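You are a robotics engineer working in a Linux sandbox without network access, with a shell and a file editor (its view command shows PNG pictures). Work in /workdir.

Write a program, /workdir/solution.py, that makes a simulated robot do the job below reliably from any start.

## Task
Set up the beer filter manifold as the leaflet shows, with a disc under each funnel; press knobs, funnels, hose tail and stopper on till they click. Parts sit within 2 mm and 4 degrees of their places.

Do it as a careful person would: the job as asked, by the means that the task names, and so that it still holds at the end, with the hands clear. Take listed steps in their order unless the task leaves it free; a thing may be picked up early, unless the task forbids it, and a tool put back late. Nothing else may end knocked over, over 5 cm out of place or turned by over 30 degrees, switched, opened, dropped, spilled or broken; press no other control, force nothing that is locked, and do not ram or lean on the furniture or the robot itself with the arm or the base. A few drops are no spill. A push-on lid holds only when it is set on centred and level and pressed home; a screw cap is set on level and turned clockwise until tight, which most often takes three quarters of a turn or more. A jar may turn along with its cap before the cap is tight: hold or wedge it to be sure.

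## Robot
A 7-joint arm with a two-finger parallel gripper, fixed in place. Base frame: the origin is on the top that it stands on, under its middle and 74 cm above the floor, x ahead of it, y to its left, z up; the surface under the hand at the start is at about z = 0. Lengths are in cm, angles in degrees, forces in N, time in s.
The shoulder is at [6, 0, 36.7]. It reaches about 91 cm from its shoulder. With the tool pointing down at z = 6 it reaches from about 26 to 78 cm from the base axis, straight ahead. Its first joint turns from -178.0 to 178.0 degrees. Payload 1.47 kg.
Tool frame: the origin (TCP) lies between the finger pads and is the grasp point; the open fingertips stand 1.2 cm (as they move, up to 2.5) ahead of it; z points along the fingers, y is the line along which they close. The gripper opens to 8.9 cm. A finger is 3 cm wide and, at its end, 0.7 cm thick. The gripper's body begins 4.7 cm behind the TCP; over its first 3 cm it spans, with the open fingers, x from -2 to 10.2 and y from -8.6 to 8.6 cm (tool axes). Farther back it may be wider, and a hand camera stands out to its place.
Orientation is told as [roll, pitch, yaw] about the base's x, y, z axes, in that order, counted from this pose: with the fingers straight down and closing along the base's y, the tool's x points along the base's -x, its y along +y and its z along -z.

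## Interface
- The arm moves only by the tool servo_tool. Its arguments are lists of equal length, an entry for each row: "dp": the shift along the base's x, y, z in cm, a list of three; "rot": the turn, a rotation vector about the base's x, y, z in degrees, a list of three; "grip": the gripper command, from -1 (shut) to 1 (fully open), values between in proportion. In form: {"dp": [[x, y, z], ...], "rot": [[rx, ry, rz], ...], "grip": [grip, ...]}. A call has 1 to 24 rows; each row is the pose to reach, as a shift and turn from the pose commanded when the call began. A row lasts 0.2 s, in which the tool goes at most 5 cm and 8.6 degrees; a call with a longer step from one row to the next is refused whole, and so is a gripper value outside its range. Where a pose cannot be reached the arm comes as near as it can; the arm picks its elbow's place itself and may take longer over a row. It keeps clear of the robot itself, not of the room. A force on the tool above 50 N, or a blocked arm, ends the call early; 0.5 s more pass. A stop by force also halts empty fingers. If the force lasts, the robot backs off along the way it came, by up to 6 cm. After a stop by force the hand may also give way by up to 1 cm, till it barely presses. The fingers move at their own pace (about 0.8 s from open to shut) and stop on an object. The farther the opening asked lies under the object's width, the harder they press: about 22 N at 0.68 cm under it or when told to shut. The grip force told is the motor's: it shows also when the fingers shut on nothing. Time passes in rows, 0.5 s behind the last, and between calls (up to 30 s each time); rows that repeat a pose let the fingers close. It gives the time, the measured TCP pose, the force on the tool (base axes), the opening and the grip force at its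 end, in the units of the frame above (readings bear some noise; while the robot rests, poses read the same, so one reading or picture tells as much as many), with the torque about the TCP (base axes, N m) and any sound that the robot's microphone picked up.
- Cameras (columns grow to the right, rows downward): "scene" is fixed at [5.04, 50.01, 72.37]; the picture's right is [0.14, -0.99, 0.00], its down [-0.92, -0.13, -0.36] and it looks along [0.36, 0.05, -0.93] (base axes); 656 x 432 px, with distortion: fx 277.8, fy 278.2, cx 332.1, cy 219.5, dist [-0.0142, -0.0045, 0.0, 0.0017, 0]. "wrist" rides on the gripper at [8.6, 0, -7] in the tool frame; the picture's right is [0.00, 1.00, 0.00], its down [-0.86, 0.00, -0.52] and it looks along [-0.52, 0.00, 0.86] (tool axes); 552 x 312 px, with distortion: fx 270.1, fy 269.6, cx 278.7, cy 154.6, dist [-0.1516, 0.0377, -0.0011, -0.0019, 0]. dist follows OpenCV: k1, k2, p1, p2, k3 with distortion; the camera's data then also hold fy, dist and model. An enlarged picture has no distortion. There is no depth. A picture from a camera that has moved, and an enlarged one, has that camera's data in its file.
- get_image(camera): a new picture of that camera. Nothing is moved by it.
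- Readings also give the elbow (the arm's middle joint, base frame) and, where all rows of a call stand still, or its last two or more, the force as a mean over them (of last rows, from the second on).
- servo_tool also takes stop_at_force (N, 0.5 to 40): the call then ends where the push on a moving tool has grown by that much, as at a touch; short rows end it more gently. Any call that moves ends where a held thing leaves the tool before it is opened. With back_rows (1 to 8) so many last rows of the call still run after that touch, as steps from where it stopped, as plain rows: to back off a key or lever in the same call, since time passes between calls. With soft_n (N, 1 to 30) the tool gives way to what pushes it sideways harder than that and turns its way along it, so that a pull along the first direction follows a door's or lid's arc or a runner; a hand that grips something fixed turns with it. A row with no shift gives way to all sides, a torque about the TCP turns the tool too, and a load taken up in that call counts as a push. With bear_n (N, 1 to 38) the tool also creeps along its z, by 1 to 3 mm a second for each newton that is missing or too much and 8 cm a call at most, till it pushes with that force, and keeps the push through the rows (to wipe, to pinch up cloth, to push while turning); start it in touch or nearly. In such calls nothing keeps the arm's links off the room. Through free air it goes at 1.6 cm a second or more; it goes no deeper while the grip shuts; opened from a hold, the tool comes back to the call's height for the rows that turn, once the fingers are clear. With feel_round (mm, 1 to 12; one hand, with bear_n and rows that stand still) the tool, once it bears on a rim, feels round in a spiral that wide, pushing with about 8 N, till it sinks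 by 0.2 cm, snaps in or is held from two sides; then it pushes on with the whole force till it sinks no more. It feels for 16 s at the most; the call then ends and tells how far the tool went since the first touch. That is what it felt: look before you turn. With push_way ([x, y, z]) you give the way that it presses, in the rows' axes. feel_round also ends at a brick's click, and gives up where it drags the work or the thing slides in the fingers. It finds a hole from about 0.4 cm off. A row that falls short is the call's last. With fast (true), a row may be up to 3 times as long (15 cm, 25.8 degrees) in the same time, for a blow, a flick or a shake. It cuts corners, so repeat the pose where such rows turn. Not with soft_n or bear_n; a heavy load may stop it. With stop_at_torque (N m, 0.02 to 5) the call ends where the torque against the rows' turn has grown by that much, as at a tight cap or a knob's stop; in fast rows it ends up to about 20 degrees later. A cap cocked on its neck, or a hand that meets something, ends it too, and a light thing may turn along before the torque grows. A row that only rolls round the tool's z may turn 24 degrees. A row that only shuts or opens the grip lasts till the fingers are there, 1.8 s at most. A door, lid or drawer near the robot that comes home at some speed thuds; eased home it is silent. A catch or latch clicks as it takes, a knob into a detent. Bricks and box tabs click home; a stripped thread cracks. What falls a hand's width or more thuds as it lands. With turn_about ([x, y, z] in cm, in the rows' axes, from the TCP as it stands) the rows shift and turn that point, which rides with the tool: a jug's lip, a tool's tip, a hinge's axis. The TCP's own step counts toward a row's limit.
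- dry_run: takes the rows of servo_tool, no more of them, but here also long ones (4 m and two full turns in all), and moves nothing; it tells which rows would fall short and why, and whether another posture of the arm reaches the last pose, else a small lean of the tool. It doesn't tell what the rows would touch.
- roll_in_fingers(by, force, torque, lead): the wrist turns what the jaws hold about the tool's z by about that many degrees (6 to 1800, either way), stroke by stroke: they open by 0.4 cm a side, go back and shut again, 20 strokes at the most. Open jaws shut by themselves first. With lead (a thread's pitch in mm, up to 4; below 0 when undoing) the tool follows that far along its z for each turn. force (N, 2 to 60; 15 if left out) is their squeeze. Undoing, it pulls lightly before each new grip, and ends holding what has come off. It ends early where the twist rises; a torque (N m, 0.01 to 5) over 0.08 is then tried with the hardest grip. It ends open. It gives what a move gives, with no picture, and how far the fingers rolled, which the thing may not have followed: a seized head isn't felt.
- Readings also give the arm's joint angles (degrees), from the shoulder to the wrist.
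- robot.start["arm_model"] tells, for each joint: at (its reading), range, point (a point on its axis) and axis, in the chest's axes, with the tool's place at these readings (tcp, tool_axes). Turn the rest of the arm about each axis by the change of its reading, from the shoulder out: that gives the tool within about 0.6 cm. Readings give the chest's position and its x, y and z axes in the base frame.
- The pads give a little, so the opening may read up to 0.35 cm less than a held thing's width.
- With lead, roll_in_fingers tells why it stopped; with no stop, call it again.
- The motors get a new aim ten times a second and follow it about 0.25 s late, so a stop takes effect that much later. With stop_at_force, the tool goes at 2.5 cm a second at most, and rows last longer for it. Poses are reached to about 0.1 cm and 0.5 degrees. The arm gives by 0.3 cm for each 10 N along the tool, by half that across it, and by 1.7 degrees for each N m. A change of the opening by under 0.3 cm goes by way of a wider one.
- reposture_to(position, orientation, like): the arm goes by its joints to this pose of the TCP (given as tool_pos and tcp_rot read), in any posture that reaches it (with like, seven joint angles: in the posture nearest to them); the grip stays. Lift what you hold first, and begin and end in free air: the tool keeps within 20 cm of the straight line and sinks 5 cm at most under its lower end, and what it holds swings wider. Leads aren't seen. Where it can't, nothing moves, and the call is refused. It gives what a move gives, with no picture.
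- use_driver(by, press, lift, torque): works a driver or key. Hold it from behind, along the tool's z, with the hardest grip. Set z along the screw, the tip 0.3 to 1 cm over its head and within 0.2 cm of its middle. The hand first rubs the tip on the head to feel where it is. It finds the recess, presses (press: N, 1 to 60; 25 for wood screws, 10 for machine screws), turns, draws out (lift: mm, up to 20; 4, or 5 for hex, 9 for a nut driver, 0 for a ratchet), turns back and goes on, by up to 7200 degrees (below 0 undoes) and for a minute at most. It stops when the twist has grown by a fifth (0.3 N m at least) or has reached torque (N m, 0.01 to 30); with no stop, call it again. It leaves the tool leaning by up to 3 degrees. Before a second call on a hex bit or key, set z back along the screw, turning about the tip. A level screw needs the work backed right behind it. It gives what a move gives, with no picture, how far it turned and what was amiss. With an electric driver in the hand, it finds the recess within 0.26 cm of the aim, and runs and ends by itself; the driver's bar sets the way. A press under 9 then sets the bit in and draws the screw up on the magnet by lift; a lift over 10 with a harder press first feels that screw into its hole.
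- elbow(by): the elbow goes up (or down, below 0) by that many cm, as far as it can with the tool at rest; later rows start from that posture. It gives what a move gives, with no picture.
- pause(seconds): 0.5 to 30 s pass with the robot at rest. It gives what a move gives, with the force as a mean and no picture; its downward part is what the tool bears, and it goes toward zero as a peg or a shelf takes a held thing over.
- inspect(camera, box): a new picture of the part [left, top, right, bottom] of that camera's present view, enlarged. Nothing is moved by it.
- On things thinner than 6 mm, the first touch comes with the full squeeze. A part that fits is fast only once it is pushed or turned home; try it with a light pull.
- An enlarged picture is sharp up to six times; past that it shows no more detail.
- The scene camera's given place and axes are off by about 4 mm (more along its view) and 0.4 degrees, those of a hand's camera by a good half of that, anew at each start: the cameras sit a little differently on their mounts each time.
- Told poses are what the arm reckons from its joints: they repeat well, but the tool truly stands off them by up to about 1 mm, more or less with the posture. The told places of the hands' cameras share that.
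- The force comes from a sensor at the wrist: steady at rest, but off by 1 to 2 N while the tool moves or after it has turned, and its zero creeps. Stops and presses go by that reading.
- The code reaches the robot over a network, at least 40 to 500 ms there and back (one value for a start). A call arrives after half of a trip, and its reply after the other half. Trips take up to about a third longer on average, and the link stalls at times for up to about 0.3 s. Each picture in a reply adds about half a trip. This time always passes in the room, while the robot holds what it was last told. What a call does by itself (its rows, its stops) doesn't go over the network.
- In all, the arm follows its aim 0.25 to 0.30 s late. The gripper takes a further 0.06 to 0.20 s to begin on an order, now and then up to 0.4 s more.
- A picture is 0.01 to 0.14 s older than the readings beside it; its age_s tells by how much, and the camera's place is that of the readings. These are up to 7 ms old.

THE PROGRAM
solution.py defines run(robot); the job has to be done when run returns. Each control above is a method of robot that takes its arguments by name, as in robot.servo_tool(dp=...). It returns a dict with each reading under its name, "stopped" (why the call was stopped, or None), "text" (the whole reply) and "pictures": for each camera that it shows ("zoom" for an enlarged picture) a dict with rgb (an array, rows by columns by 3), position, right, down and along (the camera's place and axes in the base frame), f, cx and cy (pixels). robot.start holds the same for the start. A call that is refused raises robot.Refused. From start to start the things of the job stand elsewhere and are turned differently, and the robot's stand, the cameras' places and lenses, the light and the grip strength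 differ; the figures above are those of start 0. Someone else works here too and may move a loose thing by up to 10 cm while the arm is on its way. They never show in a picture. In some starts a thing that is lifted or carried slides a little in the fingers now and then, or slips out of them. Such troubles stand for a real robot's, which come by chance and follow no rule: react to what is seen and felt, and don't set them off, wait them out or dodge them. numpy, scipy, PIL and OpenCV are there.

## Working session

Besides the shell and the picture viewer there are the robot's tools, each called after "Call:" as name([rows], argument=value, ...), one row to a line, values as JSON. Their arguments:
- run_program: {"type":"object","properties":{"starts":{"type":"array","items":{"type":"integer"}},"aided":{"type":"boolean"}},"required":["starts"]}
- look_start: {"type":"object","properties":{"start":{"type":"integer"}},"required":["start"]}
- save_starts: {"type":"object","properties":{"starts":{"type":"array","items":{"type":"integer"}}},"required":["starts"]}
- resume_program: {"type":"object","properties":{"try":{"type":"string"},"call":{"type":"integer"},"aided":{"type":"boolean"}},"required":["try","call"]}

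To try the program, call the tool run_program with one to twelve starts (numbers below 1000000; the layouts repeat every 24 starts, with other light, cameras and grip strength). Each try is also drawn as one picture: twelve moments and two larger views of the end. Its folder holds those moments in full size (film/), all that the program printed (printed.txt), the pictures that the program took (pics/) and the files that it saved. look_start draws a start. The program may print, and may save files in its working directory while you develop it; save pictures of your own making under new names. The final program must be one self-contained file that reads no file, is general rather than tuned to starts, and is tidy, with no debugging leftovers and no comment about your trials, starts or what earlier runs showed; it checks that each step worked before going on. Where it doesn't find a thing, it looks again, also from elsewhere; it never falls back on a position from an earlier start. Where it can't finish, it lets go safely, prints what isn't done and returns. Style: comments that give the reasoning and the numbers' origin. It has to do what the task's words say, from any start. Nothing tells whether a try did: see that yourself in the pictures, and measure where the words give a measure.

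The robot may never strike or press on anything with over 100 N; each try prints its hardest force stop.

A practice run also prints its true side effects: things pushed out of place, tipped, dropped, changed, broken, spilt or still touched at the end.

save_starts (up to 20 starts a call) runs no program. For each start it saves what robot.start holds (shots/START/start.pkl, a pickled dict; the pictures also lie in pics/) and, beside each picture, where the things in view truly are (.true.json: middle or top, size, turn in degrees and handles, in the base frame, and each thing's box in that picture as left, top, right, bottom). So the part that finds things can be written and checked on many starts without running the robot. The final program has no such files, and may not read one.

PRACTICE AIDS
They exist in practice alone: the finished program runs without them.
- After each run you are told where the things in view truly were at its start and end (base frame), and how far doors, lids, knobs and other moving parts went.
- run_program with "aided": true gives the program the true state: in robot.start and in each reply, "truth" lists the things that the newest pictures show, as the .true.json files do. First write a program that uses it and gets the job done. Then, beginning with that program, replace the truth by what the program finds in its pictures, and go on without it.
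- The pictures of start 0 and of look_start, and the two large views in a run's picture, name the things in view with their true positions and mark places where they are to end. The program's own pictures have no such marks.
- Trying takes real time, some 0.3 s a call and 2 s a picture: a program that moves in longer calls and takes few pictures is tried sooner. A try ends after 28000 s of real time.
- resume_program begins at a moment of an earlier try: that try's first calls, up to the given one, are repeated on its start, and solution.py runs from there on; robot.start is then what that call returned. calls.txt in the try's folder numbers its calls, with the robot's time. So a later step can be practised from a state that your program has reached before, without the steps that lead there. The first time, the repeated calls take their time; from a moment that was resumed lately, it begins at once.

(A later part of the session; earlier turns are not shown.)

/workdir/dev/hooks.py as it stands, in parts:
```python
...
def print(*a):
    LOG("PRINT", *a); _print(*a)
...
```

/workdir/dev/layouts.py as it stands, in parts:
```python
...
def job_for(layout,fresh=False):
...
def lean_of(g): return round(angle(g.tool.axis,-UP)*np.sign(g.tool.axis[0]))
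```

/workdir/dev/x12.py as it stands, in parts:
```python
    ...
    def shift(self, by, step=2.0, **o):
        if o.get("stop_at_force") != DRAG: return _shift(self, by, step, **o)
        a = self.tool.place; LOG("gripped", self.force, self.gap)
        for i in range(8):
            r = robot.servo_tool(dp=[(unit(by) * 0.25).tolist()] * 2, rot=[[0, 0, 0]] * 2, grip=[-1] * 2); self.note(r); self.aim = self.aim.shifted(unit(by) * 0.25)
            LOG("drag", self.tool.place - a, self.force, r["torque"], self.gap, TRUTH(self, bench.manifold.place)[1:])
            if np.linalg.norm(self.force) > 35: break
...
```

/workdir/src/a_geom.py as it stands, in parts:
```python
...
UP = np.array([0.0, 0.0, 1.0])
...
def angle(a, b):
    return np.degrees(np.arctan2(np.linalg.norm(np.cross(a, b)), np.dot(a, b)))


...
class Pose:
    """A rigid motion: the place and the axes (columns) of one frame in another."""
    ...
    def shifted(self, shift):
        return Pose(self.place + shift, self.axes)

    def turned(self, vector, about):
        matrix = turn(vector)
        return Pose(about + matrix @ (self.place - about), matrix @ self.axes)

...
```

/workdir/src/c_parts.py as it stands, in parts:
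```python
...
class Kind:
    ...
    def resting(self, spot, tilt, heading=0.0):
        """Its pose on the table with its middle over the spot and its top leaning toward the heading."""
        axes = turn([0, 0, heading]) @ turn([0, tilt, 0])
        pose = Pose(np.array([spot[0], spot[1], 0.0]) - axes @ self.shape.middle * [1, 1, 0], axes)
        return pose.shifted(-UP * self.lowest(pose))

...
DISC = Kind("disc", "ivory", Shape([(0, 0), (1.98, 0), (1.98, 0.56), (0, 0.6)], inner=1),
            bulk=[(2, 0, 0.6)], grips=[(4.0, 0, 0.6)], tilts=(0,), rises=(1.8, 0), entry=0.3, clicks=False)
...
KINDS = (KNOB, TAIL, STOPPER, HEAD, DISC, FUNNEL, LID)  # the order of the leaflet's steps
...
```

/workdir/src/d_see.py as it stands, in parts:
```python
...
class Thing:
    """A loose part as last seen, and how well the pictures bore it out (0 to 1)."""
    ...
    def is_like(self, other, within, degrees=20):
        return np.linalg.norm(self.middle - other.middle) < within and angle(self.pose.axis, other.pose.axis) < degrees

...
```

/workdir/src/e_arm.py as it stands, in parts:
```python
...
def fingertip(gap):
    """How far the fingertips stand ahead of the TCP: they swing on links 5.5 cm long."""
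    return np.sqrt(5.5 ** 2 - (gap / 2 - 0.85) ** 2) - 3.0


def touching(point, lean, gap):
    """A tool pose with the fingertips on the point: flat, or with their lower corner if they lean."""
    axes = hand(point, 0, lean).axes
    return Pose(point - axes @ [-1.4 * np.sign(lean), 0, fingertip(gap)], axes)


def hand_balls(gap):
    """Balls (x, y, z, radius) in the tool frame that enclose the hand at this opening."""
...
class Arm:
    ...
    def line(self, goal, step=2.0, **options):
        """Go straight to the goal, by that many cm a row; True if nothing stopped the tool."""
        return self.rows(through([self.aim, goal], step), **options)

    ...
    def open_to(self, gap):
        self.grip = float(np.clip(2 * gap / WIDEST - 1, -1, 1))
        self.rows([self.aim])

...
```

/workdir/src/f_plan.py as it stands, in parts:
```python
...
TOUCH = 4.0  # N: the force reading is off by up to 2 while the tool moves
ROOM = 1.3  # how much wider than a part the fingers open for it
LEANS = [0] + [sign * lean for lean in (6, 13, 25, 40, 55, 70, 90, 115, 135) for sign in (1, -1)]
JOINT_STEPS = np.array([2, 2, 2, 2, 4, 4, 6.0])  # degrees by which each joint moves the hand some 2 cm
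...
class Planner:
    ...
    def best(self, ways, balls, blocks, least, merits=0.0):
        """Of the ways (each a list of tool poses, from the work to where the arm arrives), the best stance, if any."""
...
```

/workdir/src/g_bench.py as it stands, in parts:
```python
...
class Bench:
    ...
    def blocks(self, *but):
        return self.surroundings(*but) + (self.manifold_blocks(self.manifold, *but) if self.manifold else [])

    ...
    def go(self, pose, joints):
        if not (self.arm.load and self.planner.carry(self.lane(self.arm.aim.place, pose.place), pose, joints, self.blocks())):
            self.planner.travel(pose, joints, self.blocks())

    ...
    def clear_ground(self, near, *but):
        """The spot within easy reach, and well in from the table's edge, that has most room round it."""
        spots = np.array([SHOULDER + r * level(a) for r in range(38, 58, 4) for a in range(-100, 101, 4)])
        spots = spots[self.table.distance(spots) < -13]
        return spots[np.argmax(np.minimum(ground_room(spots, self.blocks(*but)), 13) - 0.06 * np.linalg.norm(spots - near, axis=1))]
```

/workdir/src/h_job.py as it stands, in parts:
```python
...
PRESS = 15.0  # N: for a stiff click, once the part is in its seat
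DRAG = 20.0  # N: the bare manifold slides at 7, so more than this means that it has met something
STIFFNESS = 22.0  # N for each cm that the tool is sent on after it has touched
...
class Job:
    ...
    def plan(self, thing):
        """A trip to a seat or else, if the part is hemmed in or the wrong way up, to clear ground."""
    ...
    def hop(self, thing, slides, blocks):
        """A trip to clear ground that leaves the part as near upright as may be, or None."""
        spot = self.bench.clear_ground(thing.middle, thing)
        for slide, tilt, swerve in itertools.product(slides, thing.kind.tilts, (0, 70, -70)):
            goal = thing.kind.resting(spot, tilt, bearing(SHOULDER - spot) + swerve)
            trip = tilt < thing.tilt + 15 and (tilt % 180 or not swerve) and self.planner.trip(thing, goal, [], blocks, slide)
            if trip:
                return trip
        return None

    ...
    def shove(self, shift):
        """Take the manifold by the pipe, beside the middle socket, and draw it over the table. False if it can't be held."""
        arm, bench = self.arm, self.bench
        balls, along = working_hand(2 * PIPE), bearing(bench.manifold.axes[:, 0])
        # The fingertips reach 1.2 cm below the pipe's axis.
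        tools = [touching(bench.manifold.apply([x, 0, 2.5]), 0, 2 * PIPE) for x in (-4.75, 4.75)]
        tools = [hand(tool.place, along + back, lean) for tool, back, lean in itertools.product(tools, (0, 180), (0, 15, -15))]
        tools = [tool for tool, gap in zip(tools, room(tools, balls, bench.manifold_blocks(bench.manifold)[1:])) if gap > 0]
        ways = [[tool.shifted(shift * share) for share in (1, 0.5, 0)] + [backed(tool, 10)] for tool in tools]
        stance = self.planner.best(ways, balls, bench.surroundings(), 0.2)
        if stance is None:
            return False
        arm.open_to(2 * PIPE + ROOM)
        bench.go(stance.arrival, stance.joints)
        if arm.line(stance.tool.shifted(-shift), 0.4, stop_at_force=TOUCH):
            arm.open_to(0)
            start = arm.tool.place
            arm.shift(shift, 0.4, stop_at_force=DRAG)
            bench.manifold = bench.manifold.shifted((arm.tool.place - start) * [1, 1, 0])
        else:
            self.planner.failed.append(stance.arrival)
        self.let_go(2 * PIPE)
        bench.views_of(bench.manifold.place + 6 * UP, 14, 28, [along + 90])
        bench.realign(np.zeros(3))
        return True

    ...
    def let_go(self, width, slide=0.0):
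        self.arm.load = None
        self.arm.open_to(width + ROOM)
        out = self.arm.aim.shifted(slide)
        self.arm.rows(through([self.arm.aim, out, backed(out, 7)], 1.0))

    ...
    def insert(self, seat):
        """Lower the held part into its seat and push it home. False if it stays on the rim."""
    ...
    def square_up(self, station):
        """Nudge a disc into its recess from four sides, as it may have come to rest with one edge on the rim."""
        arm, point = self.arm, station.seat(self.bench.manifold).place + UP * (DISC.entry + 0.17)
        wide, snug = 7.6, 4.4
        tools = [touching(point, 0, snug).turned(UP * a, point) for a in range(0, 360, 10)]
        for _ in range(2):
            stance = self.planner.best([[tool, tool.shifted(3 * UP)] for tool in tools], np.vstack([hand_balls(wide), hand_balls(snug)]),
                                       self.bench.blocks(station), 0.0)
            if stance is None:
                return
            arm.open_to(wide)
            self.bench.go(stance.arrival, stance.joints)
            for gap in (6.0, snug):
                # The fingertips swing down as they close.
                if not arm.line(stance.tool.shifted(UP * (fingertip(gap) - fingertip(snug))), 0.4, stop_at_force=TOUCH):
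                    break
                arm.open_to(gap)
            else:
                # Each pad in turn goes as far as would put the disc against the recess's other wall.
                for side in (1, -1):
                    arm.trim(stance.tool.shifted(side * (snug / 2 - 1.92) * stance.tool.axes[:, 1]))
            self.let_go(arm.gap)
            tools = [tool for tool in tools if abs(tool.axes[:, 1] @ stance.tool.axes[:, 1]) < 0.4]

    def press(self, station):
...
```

```bash
cd /workdir && cat src/e_arm.py && cat dev/hooks.py && cat dev/layouts.py && cat dev/t58.py && cat dev/t72.py
```

```text
class Setback(Exception):
    """A step did not work; the job may go on from a fresh look."""


class Refusal(Setback):
    """The robot would not make a move."""


class Dropped(Setback):
    """The held part has left the fingers."""


DOWN = np.diag([-1.0, 1.0, -1.0])  # the tool's axes at roll, pitch and yaw 0
WIDEST = 8.88


def hand(place, heading, lean=0.0):
    """A tool pose with the camera toward the heading and the fingers leaning that way from straight down."""
    return Pose(place, turn([0, 0, heading - 180]) @ DOWN @ turn([0, lean, 0]))


def fingertip(gap):
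    """How far the fingertips stand ahead of the TCP: they swing on links 5.5 cm long."""
    return np.sqrt(5.5 ** 2 - (gap / 2 - 0.85) ** 2) - 3.0


def touching(point, lean, gap):
    """A tool pose with the fingertips on the point: flat, or with their lower corner if they lean."""
    axes = hand(point, 0, lean).axes
    return Pose(point - axes @ [-1.4 * np.sign(lean), 0, fingertip(gap)], axes)


def hand_balls(gap):
    """Balls (x, y, z, radius) in the tool frame that enclose the hand at this opening."""
    tip, y = fingertip(gap), gap / 2
    finger = ([(x, y + 0.35, tip - 0.33, 0.35) for x in (-1.3, -0.65, 0, 0.65, 1.3)]
              + [(x, y + 0.7, tip - back, 0.7) for x in (-1, 0, 1) for back in (1.35, 2.4, 3.5)]
              + [(0, y + out, tip - back, 1.6) for out, back in ((1.5, 4.9), (2.6, 6.0), (3.7, 7.2), (3.2, 8.6))])
    half = finger + [(0, 1, -6.9, 2.3), (0, 3.2, -7, 2.4), (0, 2.5, -10, 3.5), (0, 2, -14, 4.1)]
    middle = ([(9.3, 0, -8.2, 2.6), (6, 0, -11, 1.6), (-4, 0, -9.2, 2.4), (-4, 0, -11.5, 2.4)]  # the camera, and the box on the back
              + [(0, 0, z, 5.2) for z in (-18, -22, -26)])
    return np.array(half + [(x, -side, z, r) for x, side, z, r in half] + middle)


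def finger_screens(tool, gap):
    """The fingers as things that hide parts of a picture."""
    tip = fingertip(gap)
    fingers = [box(tool, (-1.7, low, tip - 7), (1.7, low + 1.8, tip + 0.1), 0) for low in (gap / 2 - 0.05, -gap / 2 - 1.75)]
    links = [box(tool, (-1.7, low, tip - 9), (1.7, low + 5, tip - 3.9), 0) for low in (gap / 2, -gap / 2 - 5)]
    return [(block, block.pose) for block in fingers + links]


class Kinematics:
    """The arm's joints as robot.start tells them."""

    def __init__(self, start):
        model, chest = start["arm_model"], np.array(start["chest position"])
        self.at, self.axes, self.points = np.array(model["at"]), unit(model["axis"]), np.array(model["point"]) + chest
        self.tool = Pose(np.array(model["tcp"]) + chest, Rotation.from_matrix(np.array(model["tool_axes"]).T).as_matrix())
        # A few degrees are kept from each stop; below 30 the elbow is all but straight.
        self.limits = np.array(model["range"]) + [5.0, -5.0]
        self.limits[3] = 30, self.limits[3, 1] + 2

    def forward(self, joints):
        """For rows of joint angles: the tool's places and axes, and the joints' points and axes."""
        axes, shift, points, ways = np.tile(np.eye(3), (len(joints), 1, 1)), np.zeros((len(joints), 3)), [], []
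        for j, (way, point) in enumerate(zip(self.axes, self.points)):
            points.append(axes @ point + shift)
            ways.append(axes @ way)
            axes = axes @ turn(np.outer(joints[:, j] - self.at[j], way))
            shift = points[-1] - axes @ point
        return axes @ self.tool.place + shift, axes @ self.tool.axes, np.stack(points, 1), np.stack(ways, 1)

    def poses(self, joints):
        return [Pose(*both) for both in zip(*self.forward(joints)[:2])]

    def solve(self, poses, seeds=None):
        """Joint angles for each pose, with the elbow up or else near the seeds, and whether they reach it."""
        places, axes = np.array([p.place for p in poses]), np.array([p.axes for p in poses])
        if seeds is None:
            wrists = places - 24 * axes[:, :, 2] - SHOULDER
            base = bearing(wrists.T)
            heading = np.array([bearing(turn(swing(a[:, 2], -UP)) @ a[:, 0]) for a in axes])
            seeds = np.outer(np.ones(len(poses)), [0, 10, 0, 120, 0, 50, 0])
            seeds[:, 0], seeds[:, 6] = base, wrap(base - heading)
        joints = np.array(np.broadcast_to(seeds, (len(poses), 7)), float)
        rest = joints.copy()
        for step in range(45):
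            now, now_axes, points, ways = self.forward(joints)
            # A radian of turn counts like 20 cm, about the hand's length.
            error = np.c_[places - now, 20 * np.radians(turn_vector(axes @ now_axes.transpose(0, 2, 1)))]
            rates = np.concatenate([np.cross(ways, now[:, None] - points), 20 * ways], 2)
            inverse = rates @ np.linalg.inv(rates.transpose(0, 2, 1) @ rates + (9 if step < 15 else 0.5) * np.eye(6))
            wish = np.clip(joints, *(self.limits + [6, -6]).T) - joints
            wish[:, 2] += 0.5 * (rest - joints)[:, 2]
            wish = np.radians(wish) * (step < 35)
            change = wish + np.einsum("nji,ni->nj", inverse, error - np.einsum("nji,nj->ni", rates, wish))
            change = np.degrees(change) / np.maximum(np.abs(change).max(1, keepdims=True) / 0.3, 1)
            joints = np.clip(joints + change, *self.limits.T)
        return joints, np.linalg.norm(error, axis=1) < 0.1

    def link_balls(self, joints):
        """Balls along the forearm, from the elbow to the wrist."""
        points = self.forward(joints)[2]
        centres = np.stack([points[:, 3] + (points[:, 5] - points[:, 3]) * t for t in np.linspace(0, 1, 6)], 1)
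        return np.concatenate([centres, np.full(centres.shape[:2] + (1,), 7.5)], 2)


def through(corners, step):
    """Poses that lead from the first corner straight through the others, at most that many cm and 6 degrees apart."""
    poses = []
    for a, b in zip(corners, corners[1:]):
        shift, spin = b.place - a.place, turn_vector(b.axes @ a.axes.T)
        count = int(np.ceil(max(np.linalg.norm(shift) / step, np.linalg.norm(spin) / 6) - 1e-6))
        poses += [Pose(a.place + shift * t, turn(spin * t) @ a.axes) for t in np.linspace(0, 1, count + 1)[1:]]
    return poses


class Arm:
    """The robot's controls, with the pose last commanded, the latest readings and the sounds heard."""

    def __init__(self, robot):
        self.robot, self.kinematics, self.rig, self.sounds = robot, Kinematics(robot.start), Rig(), []
        self.grip, self.load, self.is_still = 1.0, None, True
        self.note(robot.start)
        self.aim, self.lens = self.tool, robot.start["pictures"]["wrist"]
        self.mount = self.tool.inverse() @ Pose(self.lens["position"], np.array([self.lens[k] for k in ("right", "down", "along")]).T)

    def note(self, reading):
        if "tool_pos" in reading:
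            self.tool = Pose(reading["tool_pos"], Rotation.from_euler("xyz", reading["tcp_rot"], degrees=True).as_matrix() @ DOWN)
            self.joints, self.force = np.array(reading["joint angles"]), np.array(reading["contact_force"])
            self.gap = reading["finger_gap"]
        self.sounds += re.findall(r"snap|pop", " ".join(re.findall(r"heard:.*", reading["text"])))
        return reading

    def run(self, control, aim, **arguments):
        """Make a call that should end with the tool commanded to the aim; True if it ran to its end."""
        try:
            stopped = self.note(getattr(self.robot, control)(**arguments))["stopped"]
        except self.robot.Refused as refusal:
            raise Refusal(f"a move was refused: {refusal}") from refusal
        self.is_still = control != "reposture_to"  # the arm is still settling when that call returns
        if stopped and "on the row's line" in stopped:
            way = aim.place - self.aim.place
            share = np.clip((self.tool.place - self.aim.place) @ way / max(way @ way, 1e-9), 0, 1)
            self.aim = self.aim.turned(share * turn_vector(aim.axes @ self.aim.axes.T), self.aim.place).shifted(share * way)
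        else:
            self.aim = self.tool if stopped or "bear_n" in arguments else aim
        if self.load and self.gap < 0.7:  # no part is that thin
            self.load = None
            raise Dropped("it slipped out of the fingers")
        return not stopped

    def rows(self, poses, **options):
        for first in range(0, len(poses), 24):
            batch = poses[first:first + 24]
            if not self.run("servo_tool", batch[-1], **self.offsets(batch), **options):
                return False
        return True

    def offsets(self, poses):
        return dict(dp=[(p.place - self.aim.place).tolist() for p in poses], grip=[self.grip] * len(poses),
                    rot=[turn_vector(p.axes @ self.aim.axes.T).tolist() for p in poses])

    def line(self, goal, step=2.0, **options):
        """Go straight to the goal, by that many cm a row; True if nothing stopped the tool."""
        return self.rows(through([self.aim, goal], step), **options)

    def shift(self, by, step=2.0, **options):
        return self.line(self.aim.shifted(by), step, **options)

    def trim(self, goal, within=0.04):
        """Work off what the motors leave between the told pose and a goal close by."""
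        for _ in range(3):
            miss, twist = goal.place - self.tool.place, turn_vector(goal.axes @ self.tool.axes.T)
            if np.linalg.norm(miss) < within and np.linalg.norm(twist) < 0.5:
                break
            self.line(self.aim.turned(twist, self.aim.place).shifted(miss), 0.5)

    def can_reach(self, goal):
        poses = through([self.aim, goal], 4) or [goal]
        return "fall short" not in self.note(self.robot.dry_run(**self.offsets(poses)))["text"]

    def feel_round(self, force):
        """Bear down with that force and feel, in a spiral 4 mm wide, for the way in."""
        self.rows([self.aim] * 3, bear_n=force, feel_round=4, push_way=[0, 0, -1])

    def lowest(self):
        """The height of the hand's lowest point."""
        balls = placed(hand_balls(self.gap), [self.tool])[0]
        return (balls[:, 2] - balls[:, 3]).min()

    def has_clicked(self):
        """Was the last sound that of a part going home, and not that of one coming off?"""
        return self.sounds[-1:] == ["snap"]

    def open_to(self, gap):
        self.grip = float(np.clip(2 * gap / WIDEST - 1, -1, 1))
        self.rows([self.aim])

    def by_joints(self, joints, pose):
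        # Yaw first, so that roll and pitch come out right for a level hand too.
        yaw = bearing((pose.axes @ DOWN)[:, 0])
        rest = turn(-yaw * UP) @ pose.axes @ DOWN
        angles = [bearing([rest[1, 1], -rest[1, 2]]), bearing([rest[0, 0], -rest[2, 0]]), yaw]
        return self.run("reposture_to", pose, position=pose.place.tolist(), orientation=np.array(angles).tolist(), like=joints.tolist())

    def held(self):
        """The pose of the part in the fingers."""
        return self.tool @ self.load.tool.inverse()

    def load_pieces(self):
        return [(self.load.kind.shape, self.held())] if self.load else []

    def camera(self, tool=None):
        return (tool or self.tool) @ self.mount @ self.rig.error

    def enlarged(self, corners):
        if not self.is_still:
            self.run("pause", self.aim, seconds=0.5)
        picture = self.note(self.robot.inspect(camera="wrist", box=[int(c) for c in corners]))["pictures"]["zoom"]
        # Taking the camera's pose from the tool's keeps pictures and moves in one frame.
        return View(picture, self.tool @ self.mount, self.rig, finger_screens(self.tool, self.gap))

    def close_view(self, points, room):
        """An enlarged picture of the points, with that much room (cm) round each."""
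        lens, size = self.lens, np.array(self.lens["rgb"].shape[1::-1])
        around = (np.reshape(points, (-1, 1, 3)) + room * np.vstack([np.eye(3), -np.eye(3)])).reshape(-1, 3)
        seen = self.camera().local(around)
        seen = np.c_[np.clip(seen[:, :2] / np.maximum(seen[:, 2:], 1), -1.3, 1.3), np.ones(len(seen))]
        matrix = np.array([[lens["f"], 0, lens["cx"]], [0, lens["fy"], lens["cy"]], [0, 0, 1]])
        pixels = cv2.projectPoints(seen, np.zeros(3), np.zeros(3), matrix, np.array(lens["dist"], float))[0][:, 0]
        # The picture keeps the camera's proportions, and is sharp up to six times.
        half = size / 2 * np.clip((np.ptp(pixels, axis=0) / size).max(), 1 / 5, 1)
        middle = np.clip((pixels.min(0) + pixels.max(0)) / 2, half, size - half)
        return self.enlarged([*(middle - half), *(middle + half)])


# ---------------------------------------------------------------- development hooks (not part of the final file)
import time as _time, traceback as _tb, pickle as _pk, os as _os
_log = open("log.txt", "w"); _T0 = _time.time(); _S = {"t": 0, "n": 0}; _print = print
def LOG(*a):
    _log.write("[%4.0f %4.0fs #%d] " % (_time.time() - _T0, _S["t"], _S["n"]) + " ".join(str(np.round(x, 2).tolist()) if isinstance(x, (np.ndarray, float, np.floating)) else str(x) for x in a) + "\n"); _log.flush()
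def print(*a):
    LOG("PRINT", *a); _print(*a)
def _wrap(cls, name):
    def deco(f):
        old = getattr(cls, name)
        setattr(cls, name, lambda self, *a, **k: f(old, self, *a, **k))
    return deco
_VIEWS = []
def _mark(view, pieces, name, screens=()):
    im = np.ascontiguousarray(np.clip(view.picture["rgb"][..., ::-1] * 1.3, 0, 255).astype(np.uint8))
    for p in Outline(view, pieces, screens).pixels: cv2.circle(im, tuple((p * 16).astype(int).tolist()), 14, (0, 255, 0), -1, cv2.LINE_AA, 4)
    cv2.imwrite("m%03d_%s.jpg" % (_S["n"], name.replace(" ", "")), im)
@_wrap(Arm, "note")
def _(old, self, r):
    _S["t"] = r.get("t", _S["t"]); _S["n"] += _S.get("on", 0); _S["on"] = 1
    heard = re.findall(r"heard:.*", r["text"])
    if heard and heard != ["heard: snap"]: LOG("   ", heard)
    if r.get("stopped") and "as much as was asked" not in r["stopped"]: LOG("    STOPPED", r["stopped"], r.get("tool_pos"), r.get("contact_force"), r.get("finger_gap"))
    if "would fall short" in r["text"]: LOG("    DRY", r["text"][:400])
    _S["truth"] = r.get("truth") or _S.get("truth")
    return old(self, r)
@_wrap(Arm, "enlarged")
def _(old, self, c):
    v = old(self, c); _VIEWS[:] = [v]; return v
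@_wrap(Bench, "survey")
def _(old, self):
    LOG("survey"); old(self)
    LOG("  manifold", self.manifold.place, bearing(self.manifold.axes[:, 0]), "rig", self.arm.rig.error.place, turn_vector(self.arm.rig.error.axes), "racks", len(self.fixtures))
    LOG("  found", " ".join("%s%s:%.2f%s" % (t.kind.name[-4:], t.pose.place.round(1).tolist(), t.score, "t%d" % t.tilt if t.tilt > 3 else "") for t in self.loose))
@_wrap(Bench, "look_round")
def _(old, self, p):
    before = list(self.loose); old(self, p)
    LOG("look_round", p, "gone", [(t.kind.name, t.middle.round(1).tolist()) for t in before if t not in self.loose], "new", [(t.kind.name, t.middle.round(1).tolist(), round(t.tilt), round(t.score, 2)) for t in self.loose if t not in before])
@_wrap(Bench, "close_look")
def _(old, self, t):
    r = old(self, t)
    LOG("  look", *(["none"] if r is None else [r.score, "d", r.middle - t.middle, "tilt", r.tilt, "low", r.kind.lowest(r.pose), "along%", _S["along"]]))
    _mark(_VIEWS[0], [(t.kind.shape, (r or t).pose)], "look" + t.kind.name[-4:]); return r
@_wrap(Bench, "locate")
def _(old, self, st, v):
    a = self.manifold; r = old(self, st, v); held = [(self.arm.load.kind.shape, self.arm.held())] if self.arm.load else []
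    LOG("  seat", r, match([v], st.pieces(self.manifold), held), "d", (self.manifold.place - a.place)[:2]); _mark(v, st.pieces(self.manifold), "seat", held); return r
@_wrap(Job, "plan")
def _(old, self, t):
    r = old(self, t); g = r.grasp; tip = g.tool.apply([0, 0, fingertip(g.width)])
    LOG("PLAN", t.kind.name, t.pose.place, "t%d" % t.tilt, "->", r.station.name if r.station else r.goal.place, "a%.0f w%.1f" % (angle(g.tool.axis, -UP) * np.sign(g.tool.axis[0]), g.width), "tip", tip[[0, 2]], "gaps", r.pick.gap, r.place.gap); return r
@_wrap(Job, "take")
def _(old, self, trip):
    e = self.arm.tool.place - trip.pick.tool.place; old(self, trip); LOG("  took err", e, "gap", self.arm.gap, "F", self.arm.force)
@_wrap(Job, "measure_load")
def _(old, self):
    k, a = self.arm.load.kind, self.arm.held(); old(self); b = self.arm.held(); ax = self.arm.tool.axes
    LOG("  load", match([_VIEWS[0].reduced(a.place, 40)], [(k.shape, b)]), "d", (k.middle(b) - k.middle(a)) @ ax, "turn", swing(a.axis, b.axis) @ ax); _mark(_VIEWS[0], [(k.shape, b)], "load" + k.name[-4:])
@_wrap(Job, "insert")
def _(old, self, seat, *a, **k):
    r = old(self, seat, *a, **k); LOG("  insert", r, (self.arm.held().place - seat.place) @ self.arm.tool.axes, "F", self.arm.force @ self.arm.tool.axes, self.arm.sounds); return r
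@_wrap(Job, "press")
def _(old, self, *a):
    r = old(self, *a); LOG("  PRESSED", self.arm.sounds); return r
@_wrap(Bench, "on_station")
def _(old, self, st, layer, views):
    t, ok = old(self, st, layer, views); kind, mid, v = t.kind, t.kind.middle(st.seat(self.manifold, layer)), views[0]
    what = "check" if _tb.extract_stack()[-3].name != "is_ready" else "free" if layer == st.filled else "below"
    LOG("  " + what, kind.name, ok, t.score, "dz", t.middle[2] - mid[2], "off", apart(v.at_height(v.pixels(t.middle), mid[2]), mid), "tilt", t.tilt, "views", len(views))
    if what != "free": _mark(v, [(kind.shape, t.pose)], what + kind.name[-4:], st.pieces(self.manifold)[:layer + 1])
    return t, ok
@_wrap(Job, "square_up")
def _(old, self, *a):
    r = old(self, *a); LOG("  SQUARED"); return r
@_wrap(Arm, "feel_round")
def _(old, self, f):
    a = self.held().place; old(self, f); LOG("  FEEL", (self.held().place - a) @ self.tool.axes)
@_wrap(Arm, "run")
def _(old, self, control, *a, **k):
    t = self.tool; r = old(self, control, *a, **k)
    if control == "pause" and np.linalg.norm(t.place - self.tool.place) > 0.3: LOG("    settled", self.tool.place - t.place)
    return r
@_wrap(Bench, "is_unmoved")
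def _(old, self, st):
    r = old(self, st); pieces = [p for o in self.stations if apart(o.spot, st.spot) < 12 for p in o.pieces(self.manifold)]; held = self.arm.load_pieces()
    off = [match(_VIEWS, [(s, p.shifted(d * level(a))) for s, p in pieces], held) for d in (0.3, 1, 3) for a in (0, 90, 180, 270)]
    LOG("  unmoved", r, match(_VIEWS, pieces, held), "if moved", np.array(off).reshape(3, 4).max(1)); return r
@_wrap(Bench, "realign")
def _(old, self, st):
    a = self.manifold; old(self, st); b = self.manifold
    if a is not b: LOG("  realigned", match(_VIEWS, [(s, b @ p) for s, p in self.pieces()], self.arm.load_pieces()), "d", (b.apply(st) - a.apply(st))[:2], wrap(bearing(b.axes[:, 0]) - bearing(a.axes[:, 0])))
@_wrap(Job, "shove")
def _(old, self, shift):
    a = self.bench.manifold; r = old(self, shift); b = self.bench.manifold; LOG("SHOVE", r, shift, "moved", b.place - a.place, wrap(bearing(b.axes[:, 0]) - bearing(a.axes[:, 0]))); return r
@_wrap(Planner, "carry")
def _(old, self, lane, goal, joints, blocks):
    t, n = _S["t"], _S["n"]; r = old(self, lane, goal, joints, blocks)
    LOG("  carry", r, "len", np.linalg.norm(np.diff(lane, axis=0), axis=1).sum(), "of", apart(lane[0], lane[-1]), "s", _S["t"] - t, "calls", _S["n"] - n, "dj", np.abs(self.arm.joints - joints).max()); return r
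_grounded = grounded
def grounded(thing, eye, within):
    r = _grounded(thing, eye, within); ray = thing.middle - eye; _S["along"] = 100 * ((thing.middle - r.middle) @ ray) / (ray @ ray); return r
def _consts():
    g = globals(); c = {n: v for n, v in g.items() if isinstance(v, (Kind, Shape, Block)) or (isinstance(v, type) and v.__module__ == __name__)}
    c.update({"shape" + k.name: k.shape for k in KINDS}); c.update({"stand%d" % i: b for i, b in enumerate(ROBOT_STAND)}); return c
def _dump(job):
    ids = {id(v): n for n, v in _consts().items()}; ids[id(job.arm.robot)] = "robot"
    class P(_pk.Pickler):
        def persistent_id(self, o): return ids.get(id(o))
        def reducer_override(self, o): return (object.__new__, (type(o),), o.__dict__) if type(o).__module__ == __name__ and not isinstance(o, type) else NotImplemented
    with open("state%03d.pkl" % _S["n"], "wb") as f: P(f).dump(job)
def _restore(robot, path):
    c = _consts(); c["robot"] = robot
    class U(_pk.Unpickler):
        def persistent_load(self, n): return c[n]
    job = U(open(path, "rb")).load(); _S["n"], _S["on"] = int(path[-7:-4]), 0; job.arm.note(robot.start); return job
@_wrap(Job, "step")
def _(old, self, *a):
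    _dump(self); return old(self, *a)
_run = run
def run(robot):
    if "wrist" not in robot.start["pictures"]: robot.start["pictures"]["wrist"] = robot.get_image(camera="wrist")["pictures"]["wrist"]
    try: globals().get("experiment", _run)(robot)
    except Exception: LOG(_tb.format_exc()); raise
    LOG("END")
def TRUTH(arm, near):
    arm.note(arm.robot.get_image(camera="scene")); t = min(_S["truth"], key=lambda t: apart(t["centre"], near)); return t["name"], t["centre"], t.get("tilt"), t.get("yaw")
"""offline Job for each layout, from a recorded sweep (cached)"""
exec(open('/workdir/dev/sweeps.py').read())
import time,warnings; warnings.simplefilter('ignore')
RUN={int(r.split('start')[1])%24:r for r in sorted(glob.glob('/workdir/runs/03[678]_start*'))}
class FakeRobot:
    start=pickle.load(open('/workdir/shots/0/start.pkl','rb'))
def job_for(layout,fresh=False):
    job=Job(FakeRobot()); b=job.bench; f='/workdir/dev/cache/L%d.pkl'%layout; os.makedirs('/workdir/dev/cache',exist_ok=True)
    if fresh or not os.path.exists(f):
        rig,V=sweep_views(RUN[layout]); job.arm.rig=rig; b.sweep=lambda:V; b.views_of=lambda *a,**k:[]; b.survey(); del b.sweep,b.views_of
        blk=lambda x:(x.pose.place,x.pose.axes,x.half,x.margin,x.is_round)
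        pickle.dump(((b.manifold.place,b.manifold.axes),blk(b.table),[blk(x) for x in b.fixtures+b.racks],[(KINDS.index(t.kind),t.pose.place,t.pose.axes,t.score) for t in b.loose]),open(f,'wb'))
    m,t,fx,ls=pickle.load(open(f,'rb')); mk=lambda x:Block(Pose(x[0],x[1]),*x[2:])
    b.manifold,b.table,b.fixtures=Pose(*m),mk(t),[mk(x) for x in fx]; b.loose=[Thing(KINDS[k],Pose(p,a),s) for k,p,a,s in ls]; job.lost=False; b.home=b.manifold
    return job
def lean_of(g): return round(angle(g.tool.axis,-UP)*np.sign(g.tool.axis[0]))
exec(open('/workdir/dev/layouts.py').read())
for L in eval(sys.argv[1]):
    job=job_for(L); b=job.bench; out=[]; t0=time.time()
    def shove(shift):
        out.append('SHOVE%s'%shift.round(1).tolist()); b.manifold=b.manifold.shifted(shift); return True
    job.shove=shove
    while job.next_kind():
        kind=job.next_kind(); t=job.find(kind); note=''
        for hop in range(3):
            try: trip=job.plan(t)
            except Setback as e:
                if 'drawn' in str(e): continue
                note+=' NO-GRASP'; trip=None; job.stale=[]; break
            b.loose.remove(t)
            if trip.station: break
            note+=' hop'; t=Thing(kind,trip.goal,1.0); b.loose.append(t)
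        else: note+=' NO-SEAT'; b.loose.remove(t); trip=None
        st=trip.station if trip else next(s for s in b.stations if s.wants() is kind); st.filled+=1
        back=b.home.place-b.manifold.place
        if np.linalg.norm(back)>3 and b.can_shift(back): shove(back)
        if note or abs(lean_of(trip.grasp))>13 or min(trip.pick.gap,trip.place.gap)<0.2: out.append('%s>%s%s %s'%(kind.name[-4:],st.name[:3],note,'a%d %.1f/%.1f'%(lean_of(trip.grasp),trip.pick.gap,trip.place.gap) if trip else ''))
    print(L,b.manifold.place[:2].round(1),round(bearing(b.manifold.axes[:,0])),'%.0fs'%(time.time()-t0),'; '.join(out),flush=True)
exec(open('/workdir/dev/layouts.py').read())
job=state('runs/042_start40',293); b=job.bench; P=job.planner
t=[t for t in b.loose if t.kind is STOPPER][0]; print(t.middle,t.tilt); spot=b.clear_ground(t.middle,t)
goal=STOPPER.resting(spot,90,bearing(SHOULDER-spot))
for lean in (90,-90,115,-115,135,-135):
    gs=list(grasps(STOPPER,lean,[(t.pose,[TABLE],0.2),(goal,[TABLE],0.1)])); print(lean,len(gs),len(list(grasps(STOPPER,lean,[(t.pose,[TABLE],0.2)]))),len(list(grasps(STOPPER,lean,[(goal,[TABLE],0.1)]))),[(bool(P.stance(t.pose,g,b.blocks(t),True)),bool(P.stance(goal,g,b.blocks(t)))) for g in gs])
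for t0,t1 in ((0,90),(180,90),(90,0)):
  for k in KINDS:
    a,c=k.resting(spot,t0 if t0!=90 else k.tilts[1] if len(k.tilts)>1 else 0),k.resting(spot,t1 if t1!=90 else k.tilts[1] if len(k.tilts)>1 else 0)
    print(k.name,t0,t1,[lean for lean in LEANS+[125,-125,145,-145,155,-155] if list(grasps(k,lean,[(a,[TABLE],0.2),(c,[TABLE],0.1)]))])
```

```bash
cd /workdir && sed -n 1,60p src/d_see.py && cat dev/rec.py | head -40 && cat dev/x12.py && cat dev/brief.py
```

```text
# A part in plain view scores from 0.55 to 0.95. One that is half hidden scores less, and so does a look-alike.
SURE, LIKELY = 0.55, 0.38
FIXED = 1e-4  # the spread of a shift or turn that a fit is to leave alone


class Thing:
    """A loose part as last seen, and how well the pictures bore it out (0 to 1)."""

    def __init__(self, kind, pose, score):
        self.kind, self.pose, self.score = kind, pose, score
        self.middle, self.tilt = kind.middle(pose), angle(pose.axis, UP)

    def is_like(self, other, within, degrees=20):
        return np.linalg.norm(self.middle - other.middle) < within and angle(self.pose.axis, other.pose.axis) < degrees

    def shows_in(self, view, screens):
        return view.sees((self.middle + 0.4 * UP)[None], screens)[0]

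    def blocks(self, margin=0.3):
        return drums(self.pose, self.kind.bulk, margin)

    def stand(self):
        """The pedestal that a raised disc must be on."""
        return drums(self.pose, [(1.6, -self.pose.place[2], 0)], 0.1) if self.kind is DISC and self.pose.place[2] > 1 else []


def fit(views, pieces, pose, shifts, turns, reach, about=(0, 0, 0), screens=(), axes=np.eye(3)):
    """Move a rigid group of pieces from the pose till its outline lies on the views' edges.

    Shifts (cm) and turns (degrees) are how far it may be off along and round the axes;
    reach (cm) is how far edges are looked for. Returns the pose and the outline's agreement.
    """
    so_far, scale = np.zeros(6), max(view.scale(pose.apply(about)) for view in views)
    for pixels in (np.clip(reach * scale, 4, 40), np.clip(reach * scale / 3, 4, 12), 4):
        centre, group = pose.apply(about), [(shape, pose @ own) for shape, own in pieces]
        outlines = [Outline(view, group, screens) for view in views]
        searches = [EdgeSearch(outline, np.round(pixels)) for outline in outlines if len(outline.points)]
        if not searches:
            return pose, 0.0
        rates = np.vstack([search.motion(centre, axes) for search in searches])
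        change = settle(searches, rates, [*shifts, *turns], np.geomspace(pixels / 2, 1, 4), so_far)
        pose, so_far = pose.turned(axes @ change[3:], centre).shifted(axes @ change[:3]), so_far + change
    return pose, match(views, [(shape, pose @ own) for shape, own in pieces], screens)


def match(views, pieces, screens=()):
    """How well the views' edges follow the pieces' outline: near 1 for a perfect match, near 0 by chance."""
    outlines = [Outline(view, pieces, screens) for view in views]
    return sum(outline.support() for outline in outlines) / max(sum(outline.weights.sum() for outline in outlines), 10)


def colour_match(view, kind, pose):
    """1 if the part's colour fills its outline and ends there, down to 0 if it does neither."""
    view, circle = view.reduced(pose.place, 10), np.array([level(a) for a in range(0, 360, 15)])
    rings = np.array([view.pixels(pose.apply(r * circle + z * UP)) for r, z in kind.shape.section]).round().astype(np.int32)
    inside = np.zeros(view.valid.shape, np.uint8)
    for pair in zip(rings, rings[1:]):
        cv2.fillConvexPoly(inside, cv2.convexHull(np.vstack(pair)), 1)
    outside = cv2.distanceTransform(1 - inside, cv2.DIST_L2, 3) / view.scale(pose.place)
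    # In the hand's shadow, a disc may be no lighter than what is round it.
"""recorded views of a run, by call number, with the Job state of that step"""
import sys,glob,re,pickle,os
sys.path.insert(0,'/workdir/dev'); from ld import load
for _f in sorted(glob.glob('/workdir/src/[a-h]*.py')): exec(compile(open(_f).read(),_f,'exec'))
def toldof(p): return Pose(p['position'],np.array([p[k] for k in ('right','down','along')]).T)
def picture(run,call):
    calls=[int(l.split()[0]) for l in open(run+'/calls.txt') if l.strip().endswith('inspect')]
    files=sorted(glob.glob(run+'/pics/*_zoom.png'),key=lambda f:int(os.path.basename(f).split('_')[0]))
    return load(files[calls.index(call)-len(calls)])
def state(run,call):
    f=max((f for f in glob.glob(run+'/state*.pkl') if int(re.findall(r'\d+',f)[-1])<call),key=lambda f:int(re.findall(r'\d+',f)[-1]))
    g=globals(); c={n:v for n,v in g.items() if isinstance(v,(Kind,Shape,Block)) or isinstance(v,type)}
    c.update({"shape"+k.name:k.shape for k in KINDS}); c.update({"stand%d"%i:b for i,b in enumerate(ROBOT_STAND)}); c['robot']=None
    class U(pickle.Unpickler):
        def persistent_load(self,n): return c[n]
    return U(open(f,'rb')).load()
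def view_at(run,call,gap):
    job=state(run,call); p=picture(run,call); told=toldof(p); tool=told@job.arm.mount.inverse()
    job.arm.tool,job.arm.gap=tool,gap
    return job,View(p,told,job.arm.rig,finger_screens(tool,gap))
def lines(run,pat):
    return [(int(re.search(r'#(\d+)',l).group(1)),l.strip()) for l in open(run+'/log.txt') if re.search(pat,l)]
def marked(view,pieces,screens=(),text=''):
    im=np.ascontiguousarray(np.clip(view.picture["rgb"][...,::-1]*1.15,0,255).astype(np.uint8))
    for p in Outline(view,pieces,screens).pixels: cv2.circle(im,tuple((p*16).astype(int).tolist()),14,(0,255,0),-1,cv2.LINE_AA,4)
    cv2.putText(im,text,(4,300),0,0.55,(0,0,255),2); return im
def grid_sheet(ims,cols,out='/tmp/a.png',k=1.0):
    ims=[cv2.resize(i,(int(552*k),int(312*k)),interpolation=cv2.INTER_AREA) for i in ims]; ims=ims+[ims[0]*0]*(-len(ims)%cols)
    cv2.imwrite(out,np.vstack([np.hstack(ims[i:i+cols]) for i in range(0,len(ims),cols)]))
def experiment(robot):
    job = _restore(robot, "/workdir/runs/042_start42/state226.pkl"); arm, bench = job.arm, job.bench
    _shift = Arm.shift
    def shift(self, by, step=2.0, **o):
        if o.get("stop_at_force") != DRAG: return _shift(self, by, step, **o)
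        a = self.tool.place; LOG("gripped", self.force, self.gap)
        for i in range(8):
            r = robot.servo_tool(dp=[(unit(by) * 0.25).tolist()] * 2, rot=[[0, 0, 0]] * 2, grip=[-1] * 2); self.note(r); self.aim = self.aim.shifted(unit(by) * 0.25)
            LOG("drag", self.tool.place - a, self.force, r["torque"], self.gap, TRUTH(self, bench.manifold.place)[1:])
            if np.linalg.norm(self.force) > 35: break
    Arm.shift = shift
    job.shove(np.array([0.1, 12, 0])); job.shove(np.array([4., 0, 0]))
"""Show only the lines of a log that are out of the ordinary, with the PLAN line they belong to."""
import sys,re,ast
def nums(s): return [float(x) for x in re.findall(r'-?\d+\.?\d*',s)]
for d in sys.argv[1:]:
    print('=====',d); plan=None; shown=True
    for l in open(f'{d}/log.txt'):
        l=l.rstrip(); m=re.match(r'\[\s*(\d+)\s+(\d+)s #(\d+)\] (.*)',l)
        if not m: print(l[:200]); continue
        n,b=m.group(3),m.group(4).strip(); odd=True
        if b.startswith('PLAN'):
            plan=f'#{n} {b}'; shown=False; v=nums(b.split('gaps')[1])
            odd=not re.search(r' t0 -> .*(valve|port|socket) a-?(0|6|13) ',b) or min(v)<0.15
            if odd: print(plan[:200]); shown=True
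            continue
        if b.startswith('look ') and 'none' not in b: v=nums(b); odd=v[0]<0.55 or max(map(abs,v[1:4]))>0.3 or (abs(v[5])>0.01 and abs(v[5]-1.8)>0.01 and abs(v[5]-1)>.01)
        elif b.startswith('took'): v=nums(b); odd=max(map(abs,v[:3]))>0.15
        elif b.startswith('seat'): v=nums(b); odd='False' in b or v[0]<0.48 or max(map(abs,v[1:3]))>0.2
        elif b.startswith('load'): v=nums(b); odd=v[0]<0.55 or max(map(abs,v[1:4]))>0.3 or max(map(abs,v[4:7]))>3
        elif b.startswith('insert'): v=nums(b); odd='False' in b or abs(v[2]+1.25*('disc' in plan))>0.22
        elif b.startswith(('check','below')): v=nums(b); odd='False' in b or v[0]<0.55 or v[2]>0.22 or v[3]>1.6 or abs(v[1])>(0.08 if 'disc' in b else 0.25)
        elif b.startswith('unmoved'): v=nums(b); odd=v[0]<0.4
        elif b.startswith('realigned'): v=nums(b); odd=max(map(abs,v[1:3]))>0.25 or abs(v[3])>0.7
        elif b.startswith('carry'): v=nums(b); odd='False' in b or v[-1]>70
        elif b.startswith('free'): v=nums(b); odd=v[0]>0.35
        elif b.startswith(('survey','manifold','settled')) or 'it sank and bears' in b: odd=False
        elif b.startswith('found'): odd=True; b=' '.join(x for x in re.findall(r'\w+\[[^]]*\]:\S+',b) if float(x.split(':')[1][:4])<0.62 or 't' in x.split(':')[1]); b='found %d; weak: '%len(re.findall(r'\]:',l))+b
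        if 'Not done' in b or 'SQUARED' in b: odd=False
        if odd:
            if not shown and plan: print(plan[:200]); shown=True
            print(f'   #{n}',b[:230], f'({m.group(1)}s)' if b=='END' else '')
```

```bash
cd /workdir && python - <<'EOF'
import sys; sys.path.insert(0,'dev'); from sub import sub
sub('h_job.py',
('DRAG = 20.0  # N: the bare manifold slides at 7, so more than this means that it has met something',
 'DRAG = 35.0  # N: the manifold slides at 13 to 17, so twice that means that it has met something'),
('''            arm.shift(shift, 0.4, stop_at_force=DRAG)
''','''            arm.shift(shift, 0.3, stop_at_force=DRAG)
            arm.line(Pose(arm.tool.place, arm.aim.axes))  # the arm lags under the load, and would spring on when it lets go
'''),
('''            trip = tilt < thing.tilt + 15 and (tilt % 180 or not swerve) and self.planner.trip(thing, goal, [], blocks, slide)
            if trip:
''','''            is_worth = tilt < thing.tilt + 15 and (tilt % 180 or not swerve) and not thing.is_like(Thing(thing.kind, goal, 1.0), 5)
            trip = is_worth and self.planner.trip(thing, goal, [], blocks, slide)
            if trip:
'''),
('''        tools = [touching(point, 0, snug).turned(UP * a, point) for a in range(0, 360, 10)]
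        for _ in range(2):
            stance = self.planner.best([[tool, tool.shifted(3 * UP)] for tool in tools], np.vstack([hand_balls(wide), hand_balls(snug)]),
                                       self.bench.blocks(station), 0.0)
            if stance is None:
                return
            arm.open_to(wide)
            self.bench.go(stance.arrival, stance.joints)
            for gap in (6.0, snug):
                # The fingertips swing down as they close.
                if not arm.line(stance.tool.shifted(UP * (fingertip(gap) - fingertip(snug))), 0.4, stop_at_force=TOUCH):
''','''        balls, blocks, leans = np.vstack([hand_balls(wide), hand_balls(snug)]), self.bench.blocks(station), LEANS[:7]

        def astride(heading):
            tools = [touching(point, lean, snug).turned(UP * (heading + back), point) for back in (0, 180) for lean in leans]
            return self.planner.best([[tool, tool.shifted(3 * UP)] for tool in tools], balls, blocks, 0.0, -np.abs(leans * 2) / 10)

        pairs = [list(filter(None, map(astride, (heading, heading + 90)))) for heading in range(0, 90, 10)]
        for stance in max(pairs, key=lambda pair: (len(pair), sum(stance.worth for stance in pair))):
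            arm.open_to(wide)
            self.bench.go(stance.arrival, stance.joints)
            for gap in (6.0, snug):
                # The fingertips swing forward as they close.
                if not arm.line(stance.tool.shifted(stance.tool.axis * (fingertip(snug) - fingertip(gap))), 0.4, stop_at_force=TOUCH):
'''),
('''            self.let_go(arm.gap)
            tools = [tool for tool in tools if abs(tool.axes[:, 1] @ stance.tool.axes[:, 1]) < 0.4]
''','''            self.let_go(arm.gap)
'''))
sub('f_plan.py',('(6, 13, 25, 40, 55, 70, 90, 115, 135)','(6, 13, 25, 40, 55, 70, 90, 115, 135, 155)'))
EOF
cat > dev/t73.py <<'EOF'
"""for every kind x tilt: does plan reach a seat within 3 hops?"""
exec(open('/workdir/dev/layouts.py').read())
for L in eval(sys.argv[1]):
  for kind in KINDS:
    for tilt in list(kind.tilts[1:])+([90,180] if kind is DISC else []):
        job=job_for(L); b=job.bench; t0=time.time()
        for st in b.stations:
            for layer,(k,_) in enumerate(st.takes):
                if KINDS.index(k)<KINDS.index(kind): st.filled=layer+1
        b.loose=[t for t in b.loose if KINDS.index(t.kind)>=KINDS.index(kind)]
        b.loose.remove(next(t for t in b.loose if t.kind is kind))
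        spot=b.clear_ground(np.array([40,0,0.]))+[2,1,0]
        t=Thing(kind,kind.resting(spot,tilt,37),1.0); b.loose.append(t); out=[]
        job.make_room=lambda *a: False
        for hop in range(4):
            try: trip=job.plan(t)
            except Setback as e: out.append('NO-GRASP'); break
            b.loose.remove(t); out.append('%s a%d w%.1f'%(trip.station.name if trip.station else 't%d'%angle(trip.goal.axis,UP),lean_of(trip.grasp),trip.grasp.width))
            if trip.station: break
            t=Thing(kind,trip.goal,1.0); b.loose.append(t)
        print(L,kind.name,tilt,out,'%.0fs'%(time.time()-t0),flush=True)
EOF
export OMP_NUM_THREADS=1; (timeout 550 python dev/t73.py "[16]" > /tmp/o1 2>&1 &) ; timeout 550 python dev/t73.py "[3]" > /tmp/o2 2>&1; sleep 5; cat /tmp/o1 /tmp/o2
```

```text
16 valve knob 90 ['left valve a-55 w2.4'] 2s
16 valve knob 180 ['t89 a-115 w2.4', 'left valve a-55 w2.4'] 19s
16 hose tail 90 ['red port a55 w2.1'] 5s
16 stopper 90 ['black port a55 w2.1'] 1s
16 stopper 180 ['t89 a155 w2.1', 'black port a-40 w2.1'] 9s
16 filter head 70 ['left socket a40 w4.8'] 11s
16 filter head 90 ['left socket a55 w4.8'] 7s
16 filter head 180 ['t70 a135 w1.6', 'left socket a-55 w4.8'] 42s
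16 disc 90 ['left socket a-70 w4.0'] 6s
16 disc 180 ['NO-GRASP'] 12s
16 funnel 90 ['left socket a-70 w5.6'] 8s
16 funnel 180 ['t89 a-115 w5.6', 'left socket a-70 w5.6'] 28s
16 lid 143 ['t143 a135 w5.8', 't143 a-135 w5.8', 't143 a-135 w5.8', 't143 a-135 w5.8'] 250s
3 valve knob 90 ['left valve a-25 w2.4'] 3s
3 valve knob 180 ['t89 a-115 w2.4', 'left valve a-55 w2.4'] 18s
3 hose tail 90 ['red port a-25 w2.1'] 5s
3 stopper 90 ['black port a55 w2.1'] 1s
3 stopper 180 ['t89 a155 w2.1', 'black port a-40 w2.1'] 8s
3 filter head 70 ['left socket a25 w4.8'] 9s
3 filter head 90 ['left socket a-40 w4.8'] 8s
3 filter head 180 ['t70 a135 w1.6', 'left socket a-55 w4.8'] 41s
3 disc 90 ['left socket a-25 w4.0'] 6s
3 disc 180 ['NO-GRASP'] 12s
3 funnel 90 ['left socket a55 w5.6'] 7s
3 funnel 180 ['t89 a-115 w5.6', 'left socket a-70 w5.6'] 29s
3 lid 143 ['t143 a135 w5.8', 't143 a-135 w5.8', 't143 a-135 w5.8', 't143 a-135 w5.8'] 251s
```

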